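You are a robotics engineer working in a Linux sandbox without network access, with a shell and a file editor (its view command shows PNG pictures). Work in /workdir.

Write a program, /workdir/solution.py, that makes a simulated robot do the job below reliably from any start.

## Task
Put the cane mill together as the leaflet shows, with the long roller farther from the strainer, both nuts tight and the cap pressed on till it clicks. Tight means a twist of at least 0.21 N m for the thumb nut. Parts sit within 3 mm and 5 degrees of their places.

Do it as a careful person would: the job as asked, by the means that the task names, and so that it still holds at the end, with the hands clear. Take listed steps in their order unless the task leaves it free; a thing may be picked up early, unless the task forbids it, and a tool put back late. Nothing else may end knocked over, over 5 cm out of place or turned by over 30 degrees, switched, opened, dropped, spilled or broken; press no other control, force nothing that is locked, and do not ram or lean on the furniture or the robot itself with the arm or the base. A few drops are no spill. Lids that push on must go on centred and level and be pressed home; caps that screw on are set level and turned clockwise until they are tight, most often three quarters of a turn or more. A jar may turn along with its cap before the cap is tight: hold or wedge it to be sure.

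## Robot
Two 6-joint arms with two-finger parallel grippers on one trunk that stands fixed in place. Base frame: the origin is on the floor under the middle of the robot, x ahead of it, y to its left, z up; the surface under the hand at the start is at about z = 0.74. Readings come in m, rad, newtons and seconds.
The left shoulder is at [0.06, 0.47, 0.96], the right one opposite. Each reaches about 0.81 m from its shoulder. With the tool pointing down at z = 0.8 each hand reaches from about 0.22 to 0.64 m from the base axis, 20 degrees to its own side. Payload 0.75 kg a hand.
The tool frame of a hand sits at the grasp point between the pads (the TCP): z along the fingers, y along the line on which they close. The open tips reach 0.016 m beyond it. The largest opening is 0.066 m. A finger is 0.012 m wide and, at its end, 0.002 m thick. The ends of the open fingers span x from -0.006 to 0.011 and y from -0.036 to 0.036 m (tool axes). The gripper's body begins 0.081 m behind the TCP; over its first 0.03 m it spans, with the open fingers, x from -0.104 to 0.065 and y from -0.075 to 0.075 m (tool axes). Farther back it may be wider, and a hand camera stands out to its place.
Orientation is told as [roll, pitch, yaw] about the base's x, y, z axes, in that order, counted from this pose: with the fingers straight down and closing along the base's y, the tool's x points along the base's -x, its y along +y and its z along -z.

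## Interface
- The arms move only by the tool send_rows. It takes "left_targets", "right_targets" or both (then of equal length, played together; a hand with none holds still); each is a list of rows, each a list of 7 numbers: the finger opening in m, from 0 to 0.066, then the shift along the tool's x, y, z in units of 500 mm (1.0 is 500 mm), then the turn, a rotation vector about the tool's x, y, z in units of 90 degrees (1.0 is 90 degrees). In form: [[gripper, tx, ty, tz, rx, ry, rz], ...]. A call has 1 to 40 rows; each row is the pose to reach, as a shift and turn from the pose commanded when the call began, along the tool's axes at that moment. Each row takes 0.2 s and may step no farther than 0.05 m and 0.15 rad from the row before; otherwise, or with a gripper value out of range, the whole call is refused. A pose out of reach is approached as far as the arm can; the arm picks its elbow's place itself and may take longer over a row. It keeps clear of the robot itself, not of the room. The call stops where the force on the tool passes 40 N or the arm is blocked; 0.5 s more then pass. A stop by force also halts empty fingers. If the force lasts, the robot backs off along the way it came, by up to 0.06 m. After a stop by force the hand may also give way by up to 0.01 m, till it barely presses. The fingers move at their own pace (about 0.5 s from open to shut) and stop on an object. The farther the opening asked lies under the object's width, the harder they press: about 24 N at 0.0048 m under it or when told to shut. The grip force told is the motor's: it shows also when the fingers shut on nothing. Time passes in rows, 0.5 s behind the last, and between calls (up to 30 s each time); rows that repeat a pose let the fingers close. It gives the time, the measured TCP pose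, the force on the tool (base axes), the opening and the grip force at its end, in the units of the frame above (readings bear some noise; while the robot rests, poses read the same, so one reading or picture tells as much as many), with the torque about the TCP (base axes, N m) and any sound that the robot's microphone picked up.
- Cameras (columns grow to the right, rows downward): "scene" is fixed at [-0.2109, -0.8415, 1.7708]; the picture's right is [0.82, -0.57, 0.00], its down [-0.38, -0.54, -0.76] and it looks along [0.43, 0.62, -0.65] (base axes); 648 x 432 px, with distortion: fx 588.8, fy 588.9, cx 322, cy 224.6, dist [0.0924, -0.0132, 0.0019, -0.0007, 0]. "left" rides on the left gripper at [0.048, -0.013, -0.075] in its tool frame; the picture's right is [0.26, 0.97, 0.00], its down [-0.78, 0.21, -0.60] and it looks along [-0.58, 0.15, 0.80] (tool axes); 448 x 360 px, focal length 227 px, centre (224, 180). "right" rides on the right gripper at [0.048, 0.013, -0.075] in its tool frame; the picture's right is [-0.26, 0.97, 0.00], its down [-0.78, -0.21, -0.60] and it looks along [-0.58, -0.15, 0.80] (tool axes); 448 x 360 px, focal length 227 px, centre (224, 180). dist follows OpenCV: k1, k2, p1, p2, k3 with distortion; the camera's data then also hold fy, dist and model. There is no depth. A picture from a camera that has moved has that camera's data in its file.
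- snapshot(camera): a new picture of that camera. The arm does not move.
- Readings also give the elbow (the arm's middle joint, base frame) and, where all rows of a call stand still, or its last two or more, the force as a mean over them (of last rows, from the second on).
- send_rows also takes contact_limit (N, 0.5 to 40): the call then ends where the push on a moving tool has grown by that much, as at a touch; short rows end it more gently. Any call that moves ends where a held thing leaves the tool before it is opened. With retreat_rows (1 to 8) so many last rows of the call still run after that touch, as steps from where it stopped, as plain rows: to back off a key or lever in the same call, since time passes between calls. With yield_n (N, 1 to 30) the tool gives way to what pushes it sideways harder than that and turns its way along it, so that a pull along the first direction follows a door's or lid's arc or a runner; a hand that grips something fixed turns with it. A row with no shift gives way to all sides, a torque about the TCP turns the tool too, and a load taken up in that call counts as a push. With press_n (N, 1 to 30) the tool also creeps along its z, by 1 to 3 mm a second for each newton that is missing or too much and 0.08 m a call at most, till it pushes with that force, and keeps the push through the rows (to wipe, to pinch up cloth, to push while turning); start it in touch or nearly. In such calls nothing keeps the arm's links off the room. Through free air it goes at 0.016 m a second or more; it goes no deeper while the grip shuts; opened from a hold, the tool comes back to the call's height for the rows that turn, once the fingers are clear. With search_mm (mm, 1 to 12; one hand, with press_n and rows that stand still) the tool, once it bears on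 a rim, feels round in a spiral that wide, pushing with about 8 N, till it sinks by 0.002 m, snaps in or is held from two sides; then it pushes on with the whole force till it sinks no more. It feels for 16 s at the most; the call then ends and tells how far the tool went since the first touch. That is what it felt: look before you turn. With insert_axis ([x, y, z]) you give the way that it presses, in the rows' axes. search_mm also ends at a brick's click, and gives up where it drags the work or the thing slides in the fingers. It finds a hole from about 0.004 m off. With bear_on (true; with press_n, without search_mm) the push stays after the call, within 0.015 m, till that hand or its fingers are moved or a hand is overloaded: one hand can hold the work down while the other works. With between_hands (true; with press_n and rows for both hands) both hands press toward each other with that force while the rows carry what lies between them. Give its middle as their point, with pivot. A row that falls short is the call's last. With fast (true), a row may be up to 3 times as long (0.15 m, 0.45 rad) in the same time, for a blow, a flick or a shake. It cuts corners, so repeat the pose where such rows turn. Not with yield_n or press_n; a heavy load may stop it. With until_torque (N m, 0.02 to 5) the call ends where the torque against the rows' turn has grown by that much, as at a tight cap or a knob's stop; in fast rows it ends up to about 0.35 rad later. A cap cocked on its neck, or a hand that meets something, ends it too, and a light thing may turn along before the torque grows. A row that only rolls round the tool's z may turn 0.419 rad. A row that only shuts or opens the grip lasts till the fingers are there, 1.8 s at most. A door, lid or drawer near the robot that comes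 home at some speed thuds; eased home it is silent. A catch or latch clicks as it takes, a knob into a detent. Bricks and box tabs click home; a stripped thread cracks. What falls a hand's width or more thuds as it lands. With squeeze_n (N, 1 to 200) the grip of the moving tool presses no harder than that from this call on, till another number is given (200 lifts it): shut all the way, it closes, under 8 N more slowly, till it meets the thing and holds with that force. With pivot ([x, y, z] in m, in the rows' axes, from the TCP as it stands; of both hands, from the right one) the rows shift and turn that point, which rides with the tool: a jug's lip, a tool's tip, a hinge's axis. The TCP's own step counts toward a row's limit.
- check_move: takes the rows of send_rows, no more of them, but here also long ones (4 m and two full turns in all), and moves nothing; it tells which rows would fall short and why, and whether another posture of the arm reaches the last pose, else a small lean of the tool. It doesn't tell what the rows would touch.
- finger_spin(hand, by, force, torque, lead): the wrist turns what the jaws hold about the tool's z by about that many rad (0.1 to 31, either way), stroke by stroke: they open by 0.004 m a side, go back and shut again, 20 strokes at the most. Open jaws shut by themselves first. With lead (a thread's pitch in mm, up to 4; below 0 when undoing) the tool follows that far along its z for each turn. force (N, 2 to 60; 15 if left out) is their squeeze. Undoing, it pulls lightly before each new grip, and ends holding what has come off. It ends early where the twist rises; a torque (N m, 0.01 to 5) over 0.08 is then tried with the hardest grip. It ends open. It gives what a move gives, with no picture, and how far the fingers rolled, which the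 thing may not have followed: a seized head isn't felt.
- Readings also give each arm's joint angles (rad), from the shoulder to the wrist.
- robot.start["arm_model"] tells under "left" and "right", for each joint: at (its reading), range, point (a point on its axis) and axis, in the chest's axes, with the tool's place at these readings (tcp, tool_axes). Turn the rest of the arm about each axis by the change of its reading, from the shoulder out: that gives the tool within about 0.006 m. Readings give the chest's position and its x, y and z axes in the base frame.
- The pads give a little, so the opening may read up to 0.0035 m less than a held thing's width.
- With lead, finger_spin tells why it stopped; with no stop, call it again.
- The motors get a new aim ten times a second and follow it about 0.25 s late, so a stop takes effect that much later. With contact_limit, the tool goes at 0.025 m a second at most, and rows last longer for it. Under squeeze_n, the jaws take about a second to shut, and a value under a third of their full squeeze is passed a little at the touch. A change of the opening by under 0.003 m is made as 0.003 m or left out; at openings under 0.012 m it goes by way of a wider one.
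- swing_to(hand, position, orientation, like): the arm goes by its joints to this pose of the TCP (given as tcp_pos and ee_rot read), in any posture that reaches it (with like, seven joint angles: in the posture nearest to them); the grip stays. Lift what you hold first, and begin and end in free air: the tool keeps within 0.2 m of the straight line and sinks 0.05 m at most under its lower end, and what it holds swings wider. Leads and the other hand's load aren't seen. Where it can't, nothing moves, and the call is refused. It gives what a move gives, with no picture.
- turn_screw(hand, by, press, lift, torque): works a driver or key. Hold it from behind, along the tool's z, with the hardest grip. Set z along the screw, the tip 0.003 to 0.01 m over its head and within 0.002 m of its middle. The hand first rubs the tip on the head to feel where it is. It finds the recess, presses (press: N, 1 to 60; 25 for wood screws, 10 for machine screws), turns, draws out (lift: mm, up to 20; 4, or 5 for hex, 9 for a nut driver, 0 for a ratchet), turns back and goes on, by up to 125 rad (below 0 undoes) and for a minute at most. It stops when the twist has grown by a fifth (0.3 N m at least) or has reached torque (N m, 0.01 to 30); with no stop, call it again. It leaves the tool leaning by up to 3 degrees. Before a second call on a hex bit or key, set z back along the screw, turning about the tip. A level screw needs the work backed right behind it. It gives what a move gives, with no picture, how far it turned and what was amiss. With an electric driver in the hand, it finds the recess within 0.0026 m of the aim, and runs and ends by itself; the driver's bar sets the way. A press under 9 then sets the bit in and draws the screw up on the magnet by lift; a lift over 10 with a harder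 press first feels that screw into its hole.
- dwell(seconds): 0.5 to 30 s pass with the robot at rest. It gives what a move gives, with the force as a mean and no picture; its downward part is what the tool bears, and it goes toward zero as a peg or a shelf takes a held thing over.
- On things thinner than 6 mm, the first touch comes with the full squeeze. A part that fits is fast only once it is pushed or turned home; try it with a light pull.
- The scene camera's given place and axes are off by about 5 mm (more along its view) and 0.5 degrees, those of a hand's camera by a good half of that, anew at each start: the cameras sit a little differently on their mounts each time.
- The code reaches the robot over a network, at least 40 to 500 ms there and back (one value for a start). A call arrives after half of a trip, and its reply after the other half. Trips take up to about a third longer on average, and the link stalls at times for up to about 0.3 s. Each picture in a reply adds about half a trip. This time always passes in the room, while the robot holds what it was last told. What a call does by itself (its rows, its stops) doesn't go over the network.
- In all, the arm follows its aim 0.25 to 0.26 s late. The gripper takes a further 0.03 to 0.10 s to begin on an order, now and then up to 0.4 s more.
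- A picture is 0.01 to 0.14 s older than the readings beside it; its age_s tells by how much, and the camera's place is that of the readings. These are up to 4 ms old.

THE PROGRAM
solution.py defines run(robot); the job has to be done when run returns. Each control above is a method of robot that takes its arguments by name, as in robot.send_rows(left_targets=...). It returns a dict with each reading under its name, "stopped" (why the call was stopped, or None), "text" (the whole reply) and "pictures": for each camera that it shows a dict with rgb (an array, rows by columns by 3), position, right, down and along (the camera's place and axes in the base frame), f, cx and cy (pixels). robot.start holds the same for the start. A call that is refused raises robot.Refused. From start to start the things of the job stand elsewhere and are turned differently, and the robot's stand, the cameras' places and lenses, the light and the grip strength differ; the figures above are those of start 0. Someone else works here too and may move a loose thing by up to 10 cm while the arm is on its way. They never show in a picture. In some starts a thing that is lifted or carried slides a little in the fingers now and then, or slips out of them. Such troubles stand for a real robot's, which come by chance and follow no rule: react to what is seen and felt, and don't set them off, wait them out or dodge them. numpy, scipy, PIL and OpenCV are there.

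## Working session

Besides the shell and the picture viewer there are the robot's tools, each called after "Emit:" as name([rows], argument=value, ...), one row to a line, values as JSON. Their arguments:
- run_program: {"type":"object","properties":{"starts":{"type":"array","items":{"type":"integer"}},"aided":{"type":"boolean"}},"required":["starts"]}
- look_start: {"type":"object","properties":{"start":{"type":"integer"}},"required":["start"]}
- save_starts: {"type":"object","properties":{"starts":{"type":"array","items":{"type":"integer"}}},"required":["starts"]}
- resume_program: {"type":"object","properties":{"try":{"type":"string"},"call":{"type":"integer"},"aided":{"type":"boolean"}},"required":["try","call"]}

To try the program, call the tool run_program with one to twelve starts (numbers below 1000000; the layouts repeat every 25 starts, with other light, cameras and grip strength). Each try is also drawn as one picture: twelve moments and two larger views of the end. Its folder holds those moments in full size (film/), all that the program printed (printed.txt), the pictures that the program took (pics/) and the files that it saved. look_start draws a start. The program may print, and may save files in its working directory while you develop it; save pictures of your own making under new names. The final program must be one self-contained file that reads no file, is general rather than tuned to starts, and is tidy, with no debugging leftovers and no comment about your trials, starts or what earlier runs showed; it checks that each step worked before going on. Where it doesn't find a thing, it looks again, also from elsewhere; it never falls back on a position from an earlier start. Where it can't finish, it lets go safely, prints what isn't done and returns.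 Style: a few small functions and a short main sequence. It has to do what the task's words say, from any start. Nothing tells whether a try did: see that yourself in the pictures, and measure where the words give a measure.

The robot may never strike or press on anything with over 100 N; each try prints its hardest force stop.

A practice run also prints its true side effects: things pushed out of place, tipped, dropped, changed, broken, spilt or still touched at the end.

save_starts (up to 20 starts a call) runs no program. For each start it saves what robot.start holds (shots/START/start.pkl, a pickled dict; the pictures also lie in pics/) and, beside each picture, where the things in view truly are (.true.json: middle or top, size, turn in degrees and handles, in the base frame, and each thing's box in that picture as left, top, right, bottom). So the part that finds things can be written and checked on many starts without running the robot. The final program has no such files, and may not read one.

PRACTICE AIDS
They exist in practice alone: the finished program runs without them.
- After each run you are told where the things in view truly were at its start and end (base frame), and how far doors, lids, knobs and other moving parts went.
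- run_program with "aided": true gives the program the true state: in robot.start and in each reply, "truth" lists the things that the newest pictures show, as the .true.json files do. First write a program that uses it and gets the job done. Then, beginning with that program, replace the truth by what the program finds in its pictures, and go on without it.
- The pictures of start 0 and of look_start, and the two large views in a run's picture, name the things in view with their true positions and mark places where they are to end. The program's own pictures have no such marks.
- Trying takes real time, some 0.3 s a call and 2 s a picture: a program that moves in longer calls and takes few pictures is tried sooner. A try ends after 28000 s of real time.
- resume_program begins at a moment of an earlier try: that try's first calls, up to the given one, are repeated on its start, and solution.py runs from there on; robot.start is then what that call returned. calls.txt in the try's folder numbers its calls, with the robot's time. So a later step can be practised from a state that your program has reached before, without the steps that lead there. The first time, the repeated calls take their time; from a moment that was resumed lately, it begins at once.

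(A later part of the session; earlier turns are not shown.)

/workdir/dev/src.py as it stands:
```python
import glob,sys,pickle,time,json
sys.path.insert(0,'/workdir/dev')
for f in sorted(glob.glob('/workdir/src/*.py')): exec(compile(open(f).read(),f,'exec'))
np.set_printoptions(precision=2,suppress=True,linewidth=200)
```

```bash
cd /workdir && python dev/show.py 045_start168 315,317,322,325,384,395 && sed -n 1,28p runs/045_start168/dbg.txt | cut -c1-160; sed -n 118,182p runs/045_start168/dbg.txt | cut -c1-160
```

```text
045_start168 315 table long roller f 0.40
045_start168 317 table long roller f 0.39
045_start168 322 hand long roller f 0.43
045_start168 325 hand long roller f 0.37
045_start168 384 table long roller f 0.61
045_start168 395 hand long roller f 0.62
45 mill seen [ 464.4 -108. ] 41.5 0.6668916107317336
78 calib 26 rms [1.9 2.2] [468.9 -99.8]
78 calib 29 rms [2.2 1.6] [469.2 -98.8]
78 calib 29 rms [1.9 1.4] [469.1 -98.7]
78  found bridge False f 0.73 [396.9 278.7 740.3] 0
78  found crank False f 0.71 [ 375.8 -515.9  740.3] 0
78  found gear False f 0.62 [ 420.6 -312.3  739.4] 0
78  found gear False f 0.57 [ 546.1 -332.   739.7] 0
78  found bush False f 0.78 [ 265.5 -141.1  740.2] 0
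78  found bush False f 0.76 [ 331.7 -247.5  740.5] 0
78  found bush False f 0.76 [334.6  43.7 740.6] 0
78  found bush False f 0.70 [289.5 154.  740.3] 0
78  found cap False f 0.83 [ 457.8 -515.9  740.6] 0
78  found strainer False f 0.57 [613.  -23.7 739. ] 0
78  found short roller False f 0.17 [ 575.8 -176.4  739.6] 0
78  found long roller False f 0.17 [ 575.8 -176.4  739.6] 0
78  found guide False f 0.53 [ 585.9 -179.3  739.6] 0
78  found nut False f 0.77 [ 327.6 -122.9  740.4] 0
78  found nut False f 0.76 [270.  -19.2 740.5] 0
78  found gear False f 0.57 [ 546.1 -332.   739.7] 0
78  found strainer False f 0.57 [613.  -23.7 739. ] 0
78  found short roller False f 0.17 [ 575.8 -176.4  739.6] 0
78  found long roller False f 0.17 [ 575.8 -176.4  739.6] 0
78  found guide False f 0.53 [ 585.9 -179.3  739.6] 0
78  found short roller True f 0.62 [582.9  99.4 763.1] 90
78  found long roller True f 0.57 [540.8 316.2 762.6] 89
93   closer f 0.57 [555.2 318.  765. ] 92
93 #ck 0 real 374
216 ===== short roller left RELAY score 0.60 w 47.5 from [582.9  99.4 763.1] tilts [33, 30] t 292.3
219  travel risk 0.7 27 1
222  see [ -3.6   5.9   2.4 -38.6 797.1 -46.9] f 0.49
224  see [ -0.    1.6  -1.6 -33.2   7.2  -6. ] f 0.47
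227  grasp err [ -0.9   1.7  -2.2  17.7  26.2 -31.2]
227   TRUTH [0.585, 0.042, 0.764] -176.0 90 [0.734, 0.794]
228  lift moment 13.1
230   wide 0.14 -> 0.47
230  hand [ -7.4  -0.1  -7.6  16.4 318.2  21.8] f 0.47 w 47.2
230  slid 2.8
230  goal merit -0.61
230  goal merit -1.71
230  goal merit -0.75
230  goal merit -0.23
230  travel risk 0.9 11 3
233   wide 0.45 -> 0.45
233  hand [-0.  -0.  -0.1  0.6  2.9  3.2] f 0.45 w 47.2
235  put down [579.3 107.  763.9] [-1.3 -0.5 -1.3 -2.6  6.7 -1.8]
253  recheck mill [-0.4 -0.5 -0.8  0.4  0.7  0.7] f 0.71 1180
253  found short roller False f 0.19 [605.1  76.3 736.1] 0
253  found short roller False f 0.19 [605.1  76.3 736.1] 0
253  found short roller True f 0.62 [601.9 108.9 762.3] 89
253 #ck 3 real 688
253  relay 946 first 0.79 onward 1.35 sequel 1.31 1.15 [502.8 158.7]
253 ===== short roller left RELAY score 0.59 w 47.5 from [601.9 108.9 762.3] tilts [35, 30] t 651.1
253  travel risk 0.7 30 3
256  see [  0.7  -0.7  -0.9 -25.1 275.9 -25.1] f 0.55
258  see [ 0.8 -0.6 -0.3  4.8 -7.2 -7. ] f 0.48
259  grasp err [-0.   0.7 -0.3  4.6 -0.2  4.5]
259   TRUTH [0.607, 0.043, 0.764] 4.0 90 [0.731, 0.797]
260  lift moment 13.4
262   wide 0.45 -> 0.44
262  hand [0.  1.2 0.9 2.7 0.  2.9] f 0.45 w 47.5
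262  slid 1.4
262  goal merit 0.42
262  travel risk 1.5 64 5
266   wide 0.44 -> 0.46
266  hand [-0.  -0.  -0.1 -2.9 -0.7  1. ] f 0.44 w 47.5
268  put down [502.8 158.7 763.7] [-1.5  0.4 -0.8  3.9  2.9 -1.3]
285  recheck mill [-0.4  0.5 -0.2  1.4  0.2 -1.2] f 0.71 1434
285  found short roller False f 0.27 [509.9 322.6 750.4] 0
285  found short roller False f 0.27 [509.9 322.6 750.4] 0
285  found short roller True f 0.63 [512.  162.2 764. ] 90
285 #ck 3 real 790
285 ===== short roller left seat score 1.19 w 47.5 from [512.  162.2 764. ] tilts [38, 53] t 750.1
285  travel risk 0.5 75 3
289  see [  -2.1   -0.9   -1.6   97.9 -260.9   -6. ] f 0.70
291  see [-0.4  0.1 -0.6 27.9  6.1 -3.4] f 0.70
292  grasp err [ 0.5 -0.6  0.5 -2.9  1.9  4. ]
292   TRUTH [0.496, 0.222, 0.764] -164.0 90 [0.731, 0.796]
293  lift moment 9.7
295  hand [ 0.6 -0.7 -0.3 -0.1 42.9 -4.9] f 0.63 w 47.5
295  slid 1.9
295  goal merit 0.96
295  travel risk 1.6 26 11
299  mill [-0.6 -0.2  0.9] f 0.76 ERR [-3.5  3.9 33.8 -1.3 -1.2  4.2]
301  mill [ 0.3 -0.8  0.1] f 0.72 ERR [ -0.5   2.   21.7  10.7  11.3 -62.6]
305  centre [[-0.6, 0.8, 19.6], [1.1, -0.8, 19.9], [0.9, -0.1, 18.3], [0.1, 1.4, 17.2]] [  2.2   1.2 -51. ]
305   TRUTH [0.472, -0.126, 0.872] 121.0 0 [0.808, 0.936]
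306  sink 13.5 [[-2.3, 0.3, 9.0]] [  2.2   9.1 -51.7]
308  sink 3.5 [[-1.5, -0.8, 2.6]] [ -5.    5.  -49.3]
309  settled [ -1.3  -1.8  -0.3   1.2  -0.2 -67.9]
309   TRUTH [0.47, -0.129, 0.854] 120.0 2 [0.79, 0.919]
311 #ck 3 real 849
312  placed [-1.1  0.3 -0.4 28.5  2.8 61.7] f 0.60 0.69
```

View /workdir/v/a.png

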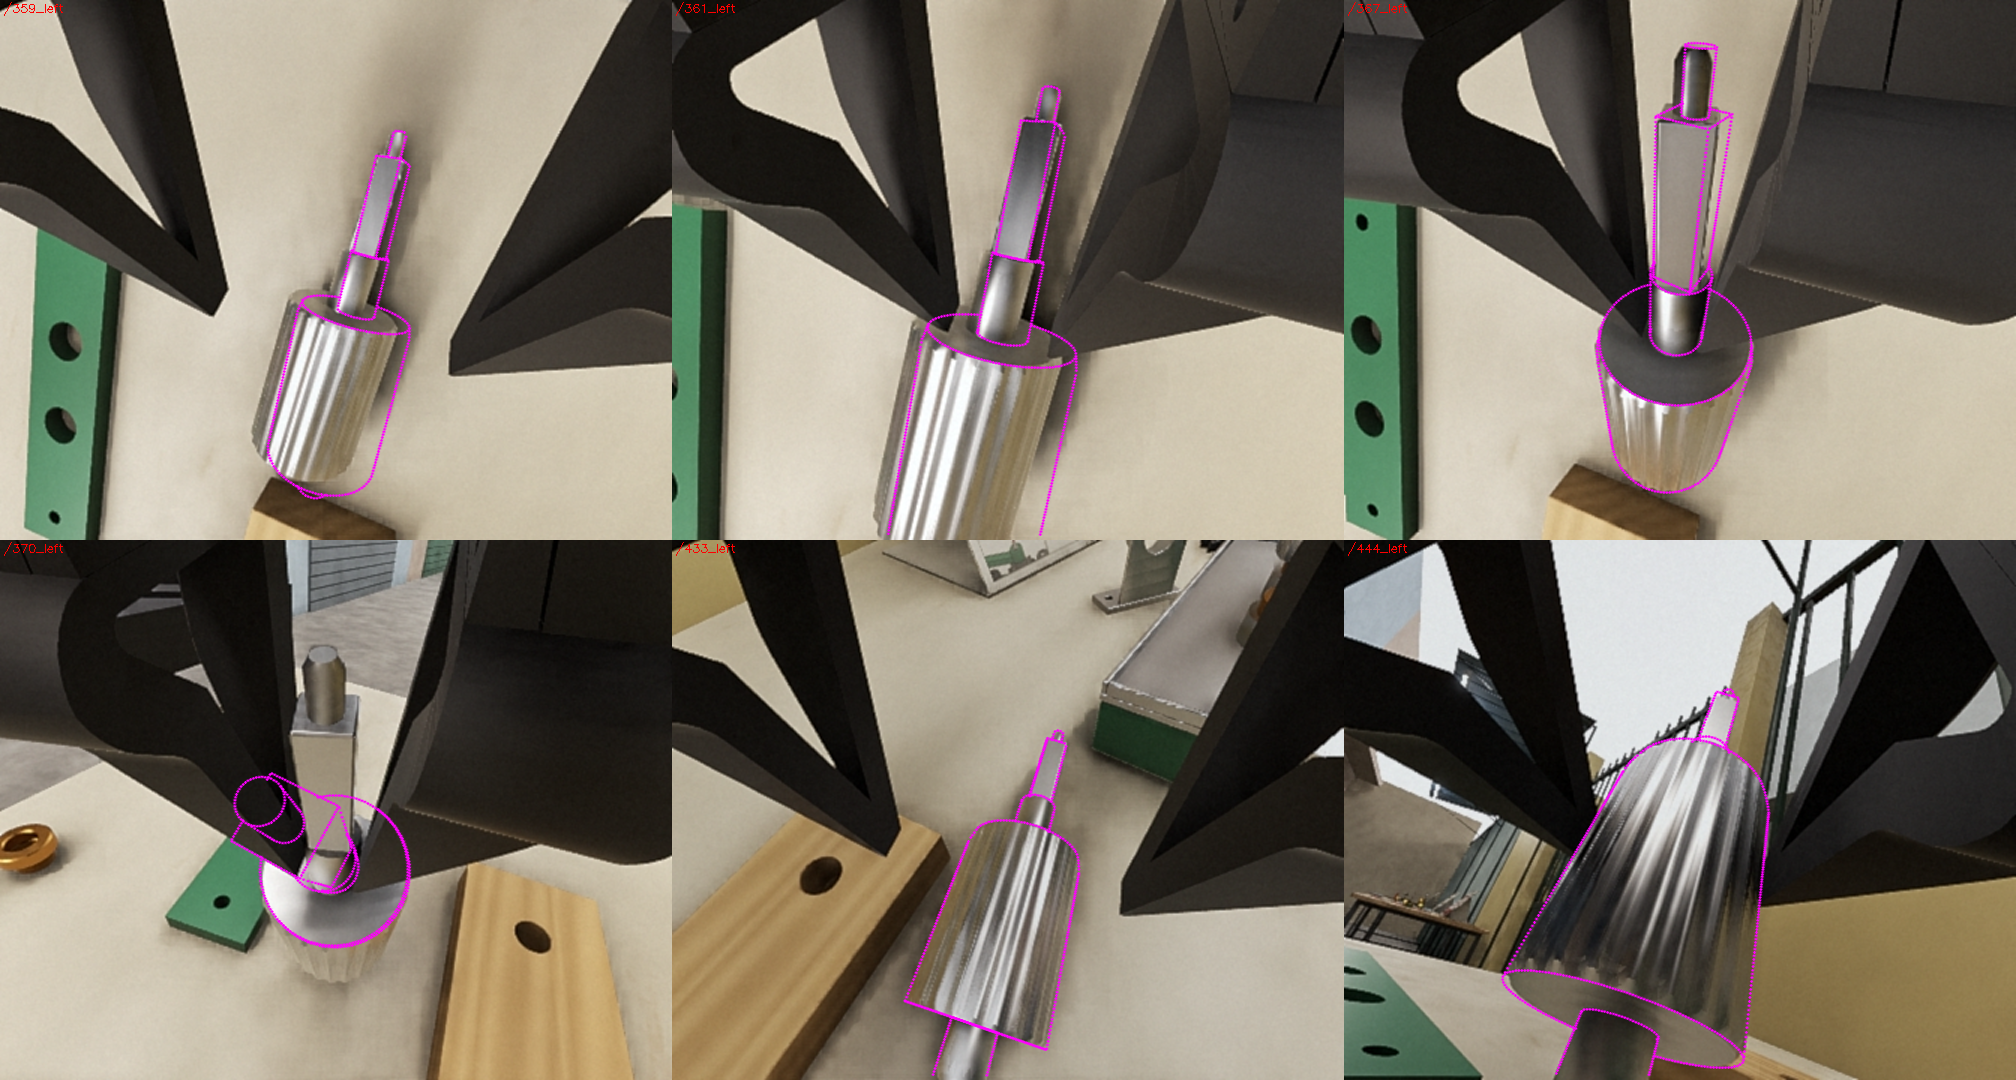

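```bash
cd /workdir && ls runs/045_start168 | grep -v ck_ | tr '\n' ' '; sed -n '5,8p' runs/045_start168/calls.txt | cut -c1-400; echo; grep -h -A14 "===== .*roller .* w 15.6 from .* 7[56][0-9]\.[0-9 ]*\] t" runs/04[1-5]_*/dbg.txt | grep "=====\|hand\|slid\|SETBACK" | cut -c1-130 | head -40; echo; grep -h "travel risk" runs/04[2-5]_*/dbg.txt | awk '{r=$4; b=(r<5)?"a<5":(r<10)?"b<10":(r<20)?"c<20":(r<40)?"d<40":(r<100)?"e<100":"f>100"; n[b]++} END{for(k in n) print k,n[k]}' | sort; grep "travel risk" runs/04[2-5]_*/dbg.txt | awk '$4>20' | cut -c6-80 | head -40
```

```text
calls.txt dbg.txt film film.png first.txt log.pkl pics printed.txt solution.py views.pkl 5 13.6 s snapshot
6 16.3 s send_rows
7 16.4 s snapshot
8 19.6 s send_rows

289 ===== long roller left seat score 0.98 w 15.6 from [506.4 136.4 762.5] tilts [36, 53] t 779.3
299  hand [ -45.2   -2.4   33.1   11.7 -608.3  -26.9] f 0.66 w 15.5
299 SETBACK the long roller cannot be set in as it is held
303  hand [ -33.8    0.2    4.7   -0.  -378.8   29.1] f 0.57 w 15.5
367 ===== long roller left seat score 0.80 w 15.6 from [509.9 165.1 762.9] tilts [36, 53] t 1026.2
377  hand [ -36.8   -0.5   32.6    6.7 -502.8   -6.3] f 0.34 w 15.6
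377 SETBACK the long roller cannot be set in as it is held
381  hand [ -25.     0.3    7.1   -7.5 -292.7   -1.8] f 0.43 w 15.6
259 ===== long roller left seat score 0.84 w 15.6 from [580.4 257.8 761.2] tilts [44, 47] t 704.7
269  hand [ -40.    -0.3   26.1    1.8 -514.8  -17.8] f 0.35 w 15.6
269 SETBACK the long roller cannot be set in as it is held
270 STOPPED stopped in row 5 (left hand): the held thing left the tool; the commanded pose is now the measured one ['stopped in ro
270 SETBACK stopped in row 5 (left hand): the held thing left the tool; the commanded pose is now the measured one
303 ===== long roller left seat score 0.83 w 15.6 from [519.2 197.6 760.7] tilts [43, 47] t 839.4
313  hand [ -37.6   -0.5   24.1   18.7 -504.9   -4.8] f 0.28 w 15.6
313 SETBACK the long roller cannot be set in as it is held
317  hand [ -38.6   -0.4    5.6   -3.7 -414.8    2.5] f 0.48 w 15.6
479 ===== long roller left seat score 1.00 w 15.6 from [538.3 316.6 763.4] tilts [42, 47] t 1412.9
490  hand [ -37.9   -1.8   26.   -10.1 -483.3  -19.4] f 0.63 w 15.6
490 SETBACK the long roller cannot be set in as it is held
494  hand [ -27.4   -0.4    8.     4.3 -312.5   12.3] f 0.58 w 15.6
320 ===== long roller left seat score 0.98 w 15.6 from [510.7 128.8 761. ] tilts [36, 53] t 906.9
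331  hand [ -49.2   -3.4   33.8   29.4 -643.8  -23.7] f 0.66 w 15.7
331  slid 1.7
331 SETBACK the long roller cannot be set in as it is held
212 ===== short roller left RELAY score 0.54 w 15.6 from [589.5   7.8 762.2] tilts [31, 60] t 587.6
215 ===== short roller left RELAY score 0.64 w 47.5 from [584.2 104.5 759. ] tilts [34, 30] t 622.4
218 ===== short roller left RELAY score 0.54 w 15.6 from [589.3   8.1 762.3] tilts [31, 60] t 634.1
222 ===== short roller left RELAY score 0.73 w 47.5 from [583.4 105.9 763.6] tilts [32, 30] t 679.7
226 ===== short roller left RELAY score 0.54 w 15.6 from [589.6   7.9 762. ] tilts [31, 60] t 717.8
230 ===== short roller left RELAY score 0.65 w 47.5 from [583.6 106.  764. ] tilts [32, 30] t 763.4
234 ===== short roller left RELAY score 0.54 w 15.6 from [589.5   7.9 761.8] tilts [31, 60] t 807.1
237 ===== short roller left RELAY score 0.65 w 47.5 from [584.3 105.2 759.2] tilts [34, 30] t 841.5
240 ===== short roller left RELAY score 0.54 w 15.6 from [589.5   7.8 762.1] tilts [31, 60] t 854.6
243 ===== short roller left RELAY score 0.70 w 47.5 from [584.1 105.  759.5] tilts [34, 30] t 889.4
246 ===== short roller left RELAY score 0.54 w 15.6 from [589.3   7.9 761.9] tilts [31, 60] t 900.0
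249 ===== short roller left RELAY score 0.86 w 47.5 from [584.5 104.8 759.2] tilts [35, 30] t 934.2
252 ===== short roller left RELAY score 0.54 w 47.5 from [589.6   7.9 762.1] tilts [38, 53] t 962.2
260 ===== short roller left RELAY score 0.54 w 15.6 from [589.4   7.9 762. ] tilts [30, 60] t 1032.8
264 ===== short roller left RELAY score 0.80 w 47.5 from [583.3 105.8 763.6] tilts [32, 30] t 1078.2

a<5 1924
b<10 63
c<20 6
d<40 3
e<100 7
f>100 11
042_start111/dbg.txt:365  travel risk 63.1 72 3
043_start102/dbg.txt:1461  travel risk 22.9 62 5
043_start104/dbg.txt:433  travel risk 22.5 97 11
043_start118/dbg.txt:613  travel risk 37.5 68 1
043_start120/dbg.txt:89  travel risk 2893.4 18 5
044_start125/dbg.txt:348  travel risk 233.1 52 3
044_start125/dbg.txt:349  travel risk 234.7 52 1
044_start125/dbg.txt:350  travel risk 253.2 52 1
044_start125/dbg.txt:351  travel risk 261.1 52 1
044_start125/dbg.txt:352  travel risk 262.3 52 1
044_start125/dbg.txt:353  travel risk 272.9 51 3
044_start125/dbg.txt:354  travel risk 273.0 52 1
044_start125/dbg.txt:355  travel risk 263.3 52 1
044_start128/dbg.txt:218  travel risk 2166.8 45 5
045_start168/dbg.txt:390  travel risk 1613.3 59 8
045_start168/dbg.txt:397  travel risk 84.0 54 8
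045_start168/dbg.txt:398  travel risk 63.9 50 8
045_start168/dbg.txt:399  travel risk 63.3 46 8
045_start168/dbg.txt:400  travel risk 62.7 43 8
045_start168/dbg.txt:401  travel risk 61.9 40 8
045_start168/dbg.txt:402  travel risk 61.7 39 8
```

```bash
cd /workdir && cat src/e_room.py | sed -n 1,115p; cat build.py; cat dev/x23.py dev/aid.py | head -80
```

```text
# ---------------------------------------------------------------- the gripper and the room around it (mm)

FINGER = np.array([[16, -1.2, 8.8, 0, 1.4], [0, -7.5, 12.2, 1, 8.5], [-20, -15, 16.5, 3, 18],
                   [-32, -20, 20, 4.5, 23], [-44, -25, 29, 6, 28], [-70, -22, 22, 6, 28]])


def box_points(low, high, spacing, radius):
    axes = [np.linspace(a, b, int(np.ceil((b - a) / spacing)) + 1) for a, b in zip(low, high)]
    points = np.stack(np.meshgrid(*axes), -1).reshape(-1, 3)
    points = points[np.any((points == low) | (points == high), 1)]
    return np.c_[points, np.full(len(points), radius)]


def finger_balls(z, spacing, radius):
    _, x0, x1, y0, y1 = (np.interp(-z, -FINGER[:, 0], column) for column in FINGER.T)
    balls = box_points([x0, y0, z], [x1, y1, z], spacing, radius)
    return balls[(balls[:, 0] == x0) | (balls[:, 0] == x1) | (balls[:, 1] == y0) | (balls[:, 1] == y1)]


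FINGER_BALLS = np.concatenate([finger_balls(z, 6, 0) for z in (11, 5, -1, -8)]
                              + [finger_balls(z, 10, 1.5) for z in (-16, -24, -32, -40, -48, -58)]) * MM
BODY_BALLS = np.concatenate([
    box_points([-15, -70, -94], [17, 70, -76], 14, 9), box_points([-98, -13, -120], [-30, 13, -95], 14, 13),
    box_points([30, -3, -80], [40, 3, -78], 10, 6), box_points([49, -14, -82], [57, 14, -77], 9, 11),
    [[0, 0, z, 38] for z in range(-110, -211, -20)]]) * MM


def gripper_balls(opening):
    """Balls (x, y, z, radius) that cover the gripper but for the very tips."""
    finger = FINGER_BALLS + [0, opening / 2, 0, 0]
    return np.r_[finger, finger * [1, -1, 1, 1], BODY_BALLS]


def finger_mask(view, opening):
    mask = np.zeros(view.mask.shape, np.uint8)
    corners = FINGER[:, [[1, 3, 0], [1, 4, 0], [2, 3, 0], [2, 4, 0]]] * MM + [0, opening / 2, 0]
    for side in (1, -1):
        pixels = np.rint(view.project(corners * [1, side, 1])).astype(np.int32)
        for low, high in zip(pixels, pixels[1:]):
            cv2.fillConvexPoly(mask, cv2.convexHull(np.r_[low, high]), 1)
    return cv2.dilate(mask, np.ones((5, 5), np.uint8)) > 0


def edge_points(shape, count=1):
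    a, b = shape.edges[:, :1], shape.edges[:, 1:2]
    return (a + (b - a) * (np.arange(count) / count)[:, None]).reshape(-1, 3)


def load_balls(shape):
    points = edge_points(shape, 3)
    points = points[np.unique(np.rint(points / 0.007), axis=0, return_index=True)[1]]
    return np.c_[points, np.zeros(len(points))]


class Terrain:
    """The heights of what stands on the table. A way that is free at its foot is free all the way up."""
    CELL, RINGS = 0.0015, np.array([0, 1, 2, 3, 4, 6, 8, 11, 15, 20, 26, 33, 42])

    def __init__(self, shapes, corner=(0.05, -0.72), size=(570, 960)):
        self.corner, self.size = np.array(corner), np.array(size)
        self.ground = np.full(size, TABLE_Z, np.float32)
        for shape in shapes:
            self.stamp(self.ground, shape)

    def layers(self):
        """The greatest height within each ring around each cell."""
        heights, layers = self.ground, np.zeros((*self.size, len(self.RINGS)), np.float32)
        for ring in range(self.RINGS[-1] + 1):
            layers[..., self.RINGS == ring] = heights[..., None]
            heights = cv2.dilate(heights, cv2.getStructuringElement(cv2.MORPH_RECT if ring % 2 else cv2.MORPH_CROSS, (3, 3)))
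        return layers

    def cells(self, points):
        return np.clip(np.rint((points[..., :2] - self.corner) / self.CELL), 0, self.size - 1).astype(int)

    def heights(self, points):
        return self.ground[tuple(self.cells(points).T)]

    def rest(self, places, points):
        """The height at which a thing made of these points comes to rest over each place."""
        stride = np.array([self.size[1], 1])
        index = (self.cells(places) @ stride)[:, None] + np.rint(points[:, :2] / self.CELL).astype(int) @ stride
        return np.max(np.take(self.ground, index, mode="clip") - points[:, 2].astype(np.float32), 1)

    def bears(self, shape):
        """How well a shape's place agrees with its resting on the terrain: 1 is well."""
        points = load_balls(shape)[:, :3]
        gaps = points[:, 2] - self.heights(points)
        return 1 / (1 + (max(gaps.min() - 0.002, -np.percentile(gaps, 8) - 0.002, 0) / 0.004) ** 2)

    def stamp(self, heights, shape):
        points = edge_points(shape, 6)
        cells = self.cells(points)
        np.maximum.at(heights, tuple(cells.T), points[:, 2])
        (i0, j0), (i1, j1) = cells.min(0), cells.max(0) + 1
        grid = np.stack(np.mgrid[i0:i1, j0:j1], -1) * self.CELL + self.corner
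        for planes in shape.solids:
            slope = np.where(abs(planes[:, 2]) < 1e-6, 1e-6, planes[:, 2])
            levels = (self.CELL / 2 - grid @ planes[:, :2].T - planes[:, 3]) / slope
            top, bottom = levels[..., slope > 0].min(-1), levels[..., slope < 0].max(-1)
            heights[i0:i1, j0:j1] = np.maximum(heights[i0:i1, j0:j1], np.where(top > bottom, top - self.CELL / 2, 0))

    def gaps(self, points):
        cells = self.cells(points)
        above = points[..., 2:].astype(np.float32) - self.layers[cells[..., 0], cells[..., 1]]
        beside = (np.r_[0, self.RINGS[:-1] + 0.5] * self.CELL).astype(np.float32)
        return np.sqrt((np.maximum(above, 0) ** 2 + beside ** 2).min(-1)) + np.minimum(above[..., 0], 0)

    def clearance(self, poses, balls):
        """The least gap (m) between the terrain and the balls, with their frame in each of these poses."""
        return np.concatenate([(self.gaps(balls[:, :3] @ T[:, :3, :3].transpose(0, 2, 1) + T[:, None, :3, 3]) - balls[:, 3]).min(-1)
                               for T in np.array_split(poses, 1 + len(poses) // 60)])
import sys,glob
args=[a for a in sys.argv[1:] if a!='--final']
text=''.join(open(f).read() for f in sorted(glob.glob('/workdir/src/*.py')))
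if '--final' in sys.argv: text=''.join(l for l in text.splitlines(True) if not l.rstrip().endswith('# dbg'))
for n in args: text+='\n\n'+open(f'/workdir/dev/{n}.py').read()
compile(text,'solution.py','exec')
open('/workdir/solution.py','w').write(text)
def experiment(r): job(r, 80, 5)
def note(what, arm, v, kind, T, f, c):
    ROBOT.views.append(dict(what=what, call=getattr(v, 'call', ROBOT.n), side=arm.side, q=v.q, camera=v.camera, mount=arm.mount, errors=arm.errors, width=arm.width, kind=kind, T=T, f=f,
                            placed=[(p.kind, inverse(c.mill) @ p.pose) for p in c.parts if p.seat]))
def truth(part, near=None):
    T = [t for t in ROBOT.truth if NAMES.get(t['name']) == part.kind]
    if T:
        t = min(T, key=lambda t: np.linalg.norm(t['centre'] - (part.pose if near is None else near)[:3, 3])); P('  TRUTH', t['centre'], t['yaw'], t.get('tilt'), t['foot_top_z'])
class TimeUp(BaseException): pass
def job(robot, minutes, setbacks=4, last=len(SEATS), skip=False):
    global MOST_SETBACKS, advance
    MOST_SETBACKS = setbacks; t0 = time.time(); st = resumed(); cell, first = (st['cell'], st['k']) if st else (Cell(robot), 0); plain = advance
    def advance(cell, seat):
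        if time.time() - t0 > 60 * minutes or os.path.exists('/workdir/dev/stop'): raise TimeUp
        if cell.area is not None: checkpoint('%d real %.0f' % (SEATS.index(seat), time.time() - t0), cell=cell, k=SEATS.index(seat)); robot.save()
        return plain(cell, seat)
    try:
        for k in range(first, last):
            if not fill(cell, SEATS[k]):
                print('FAILED', k, SEATS[k].kind); P('FAILED', k, SEATS[k].kind)
                if not (skip and SEATS[k].kind in ('strainer', 'guide', 'nut')): break
                free_hand(cell); lost = cell.loose(SEATS[k].kind)
                if not lost: cell.parts.append(Part(SEATS[k].kind, pose([.9, .6, TABLE_Z])))
        else: print('ALL DONE')
    except TimeUp: print('time up at', k)
    withdraw(cell)
```

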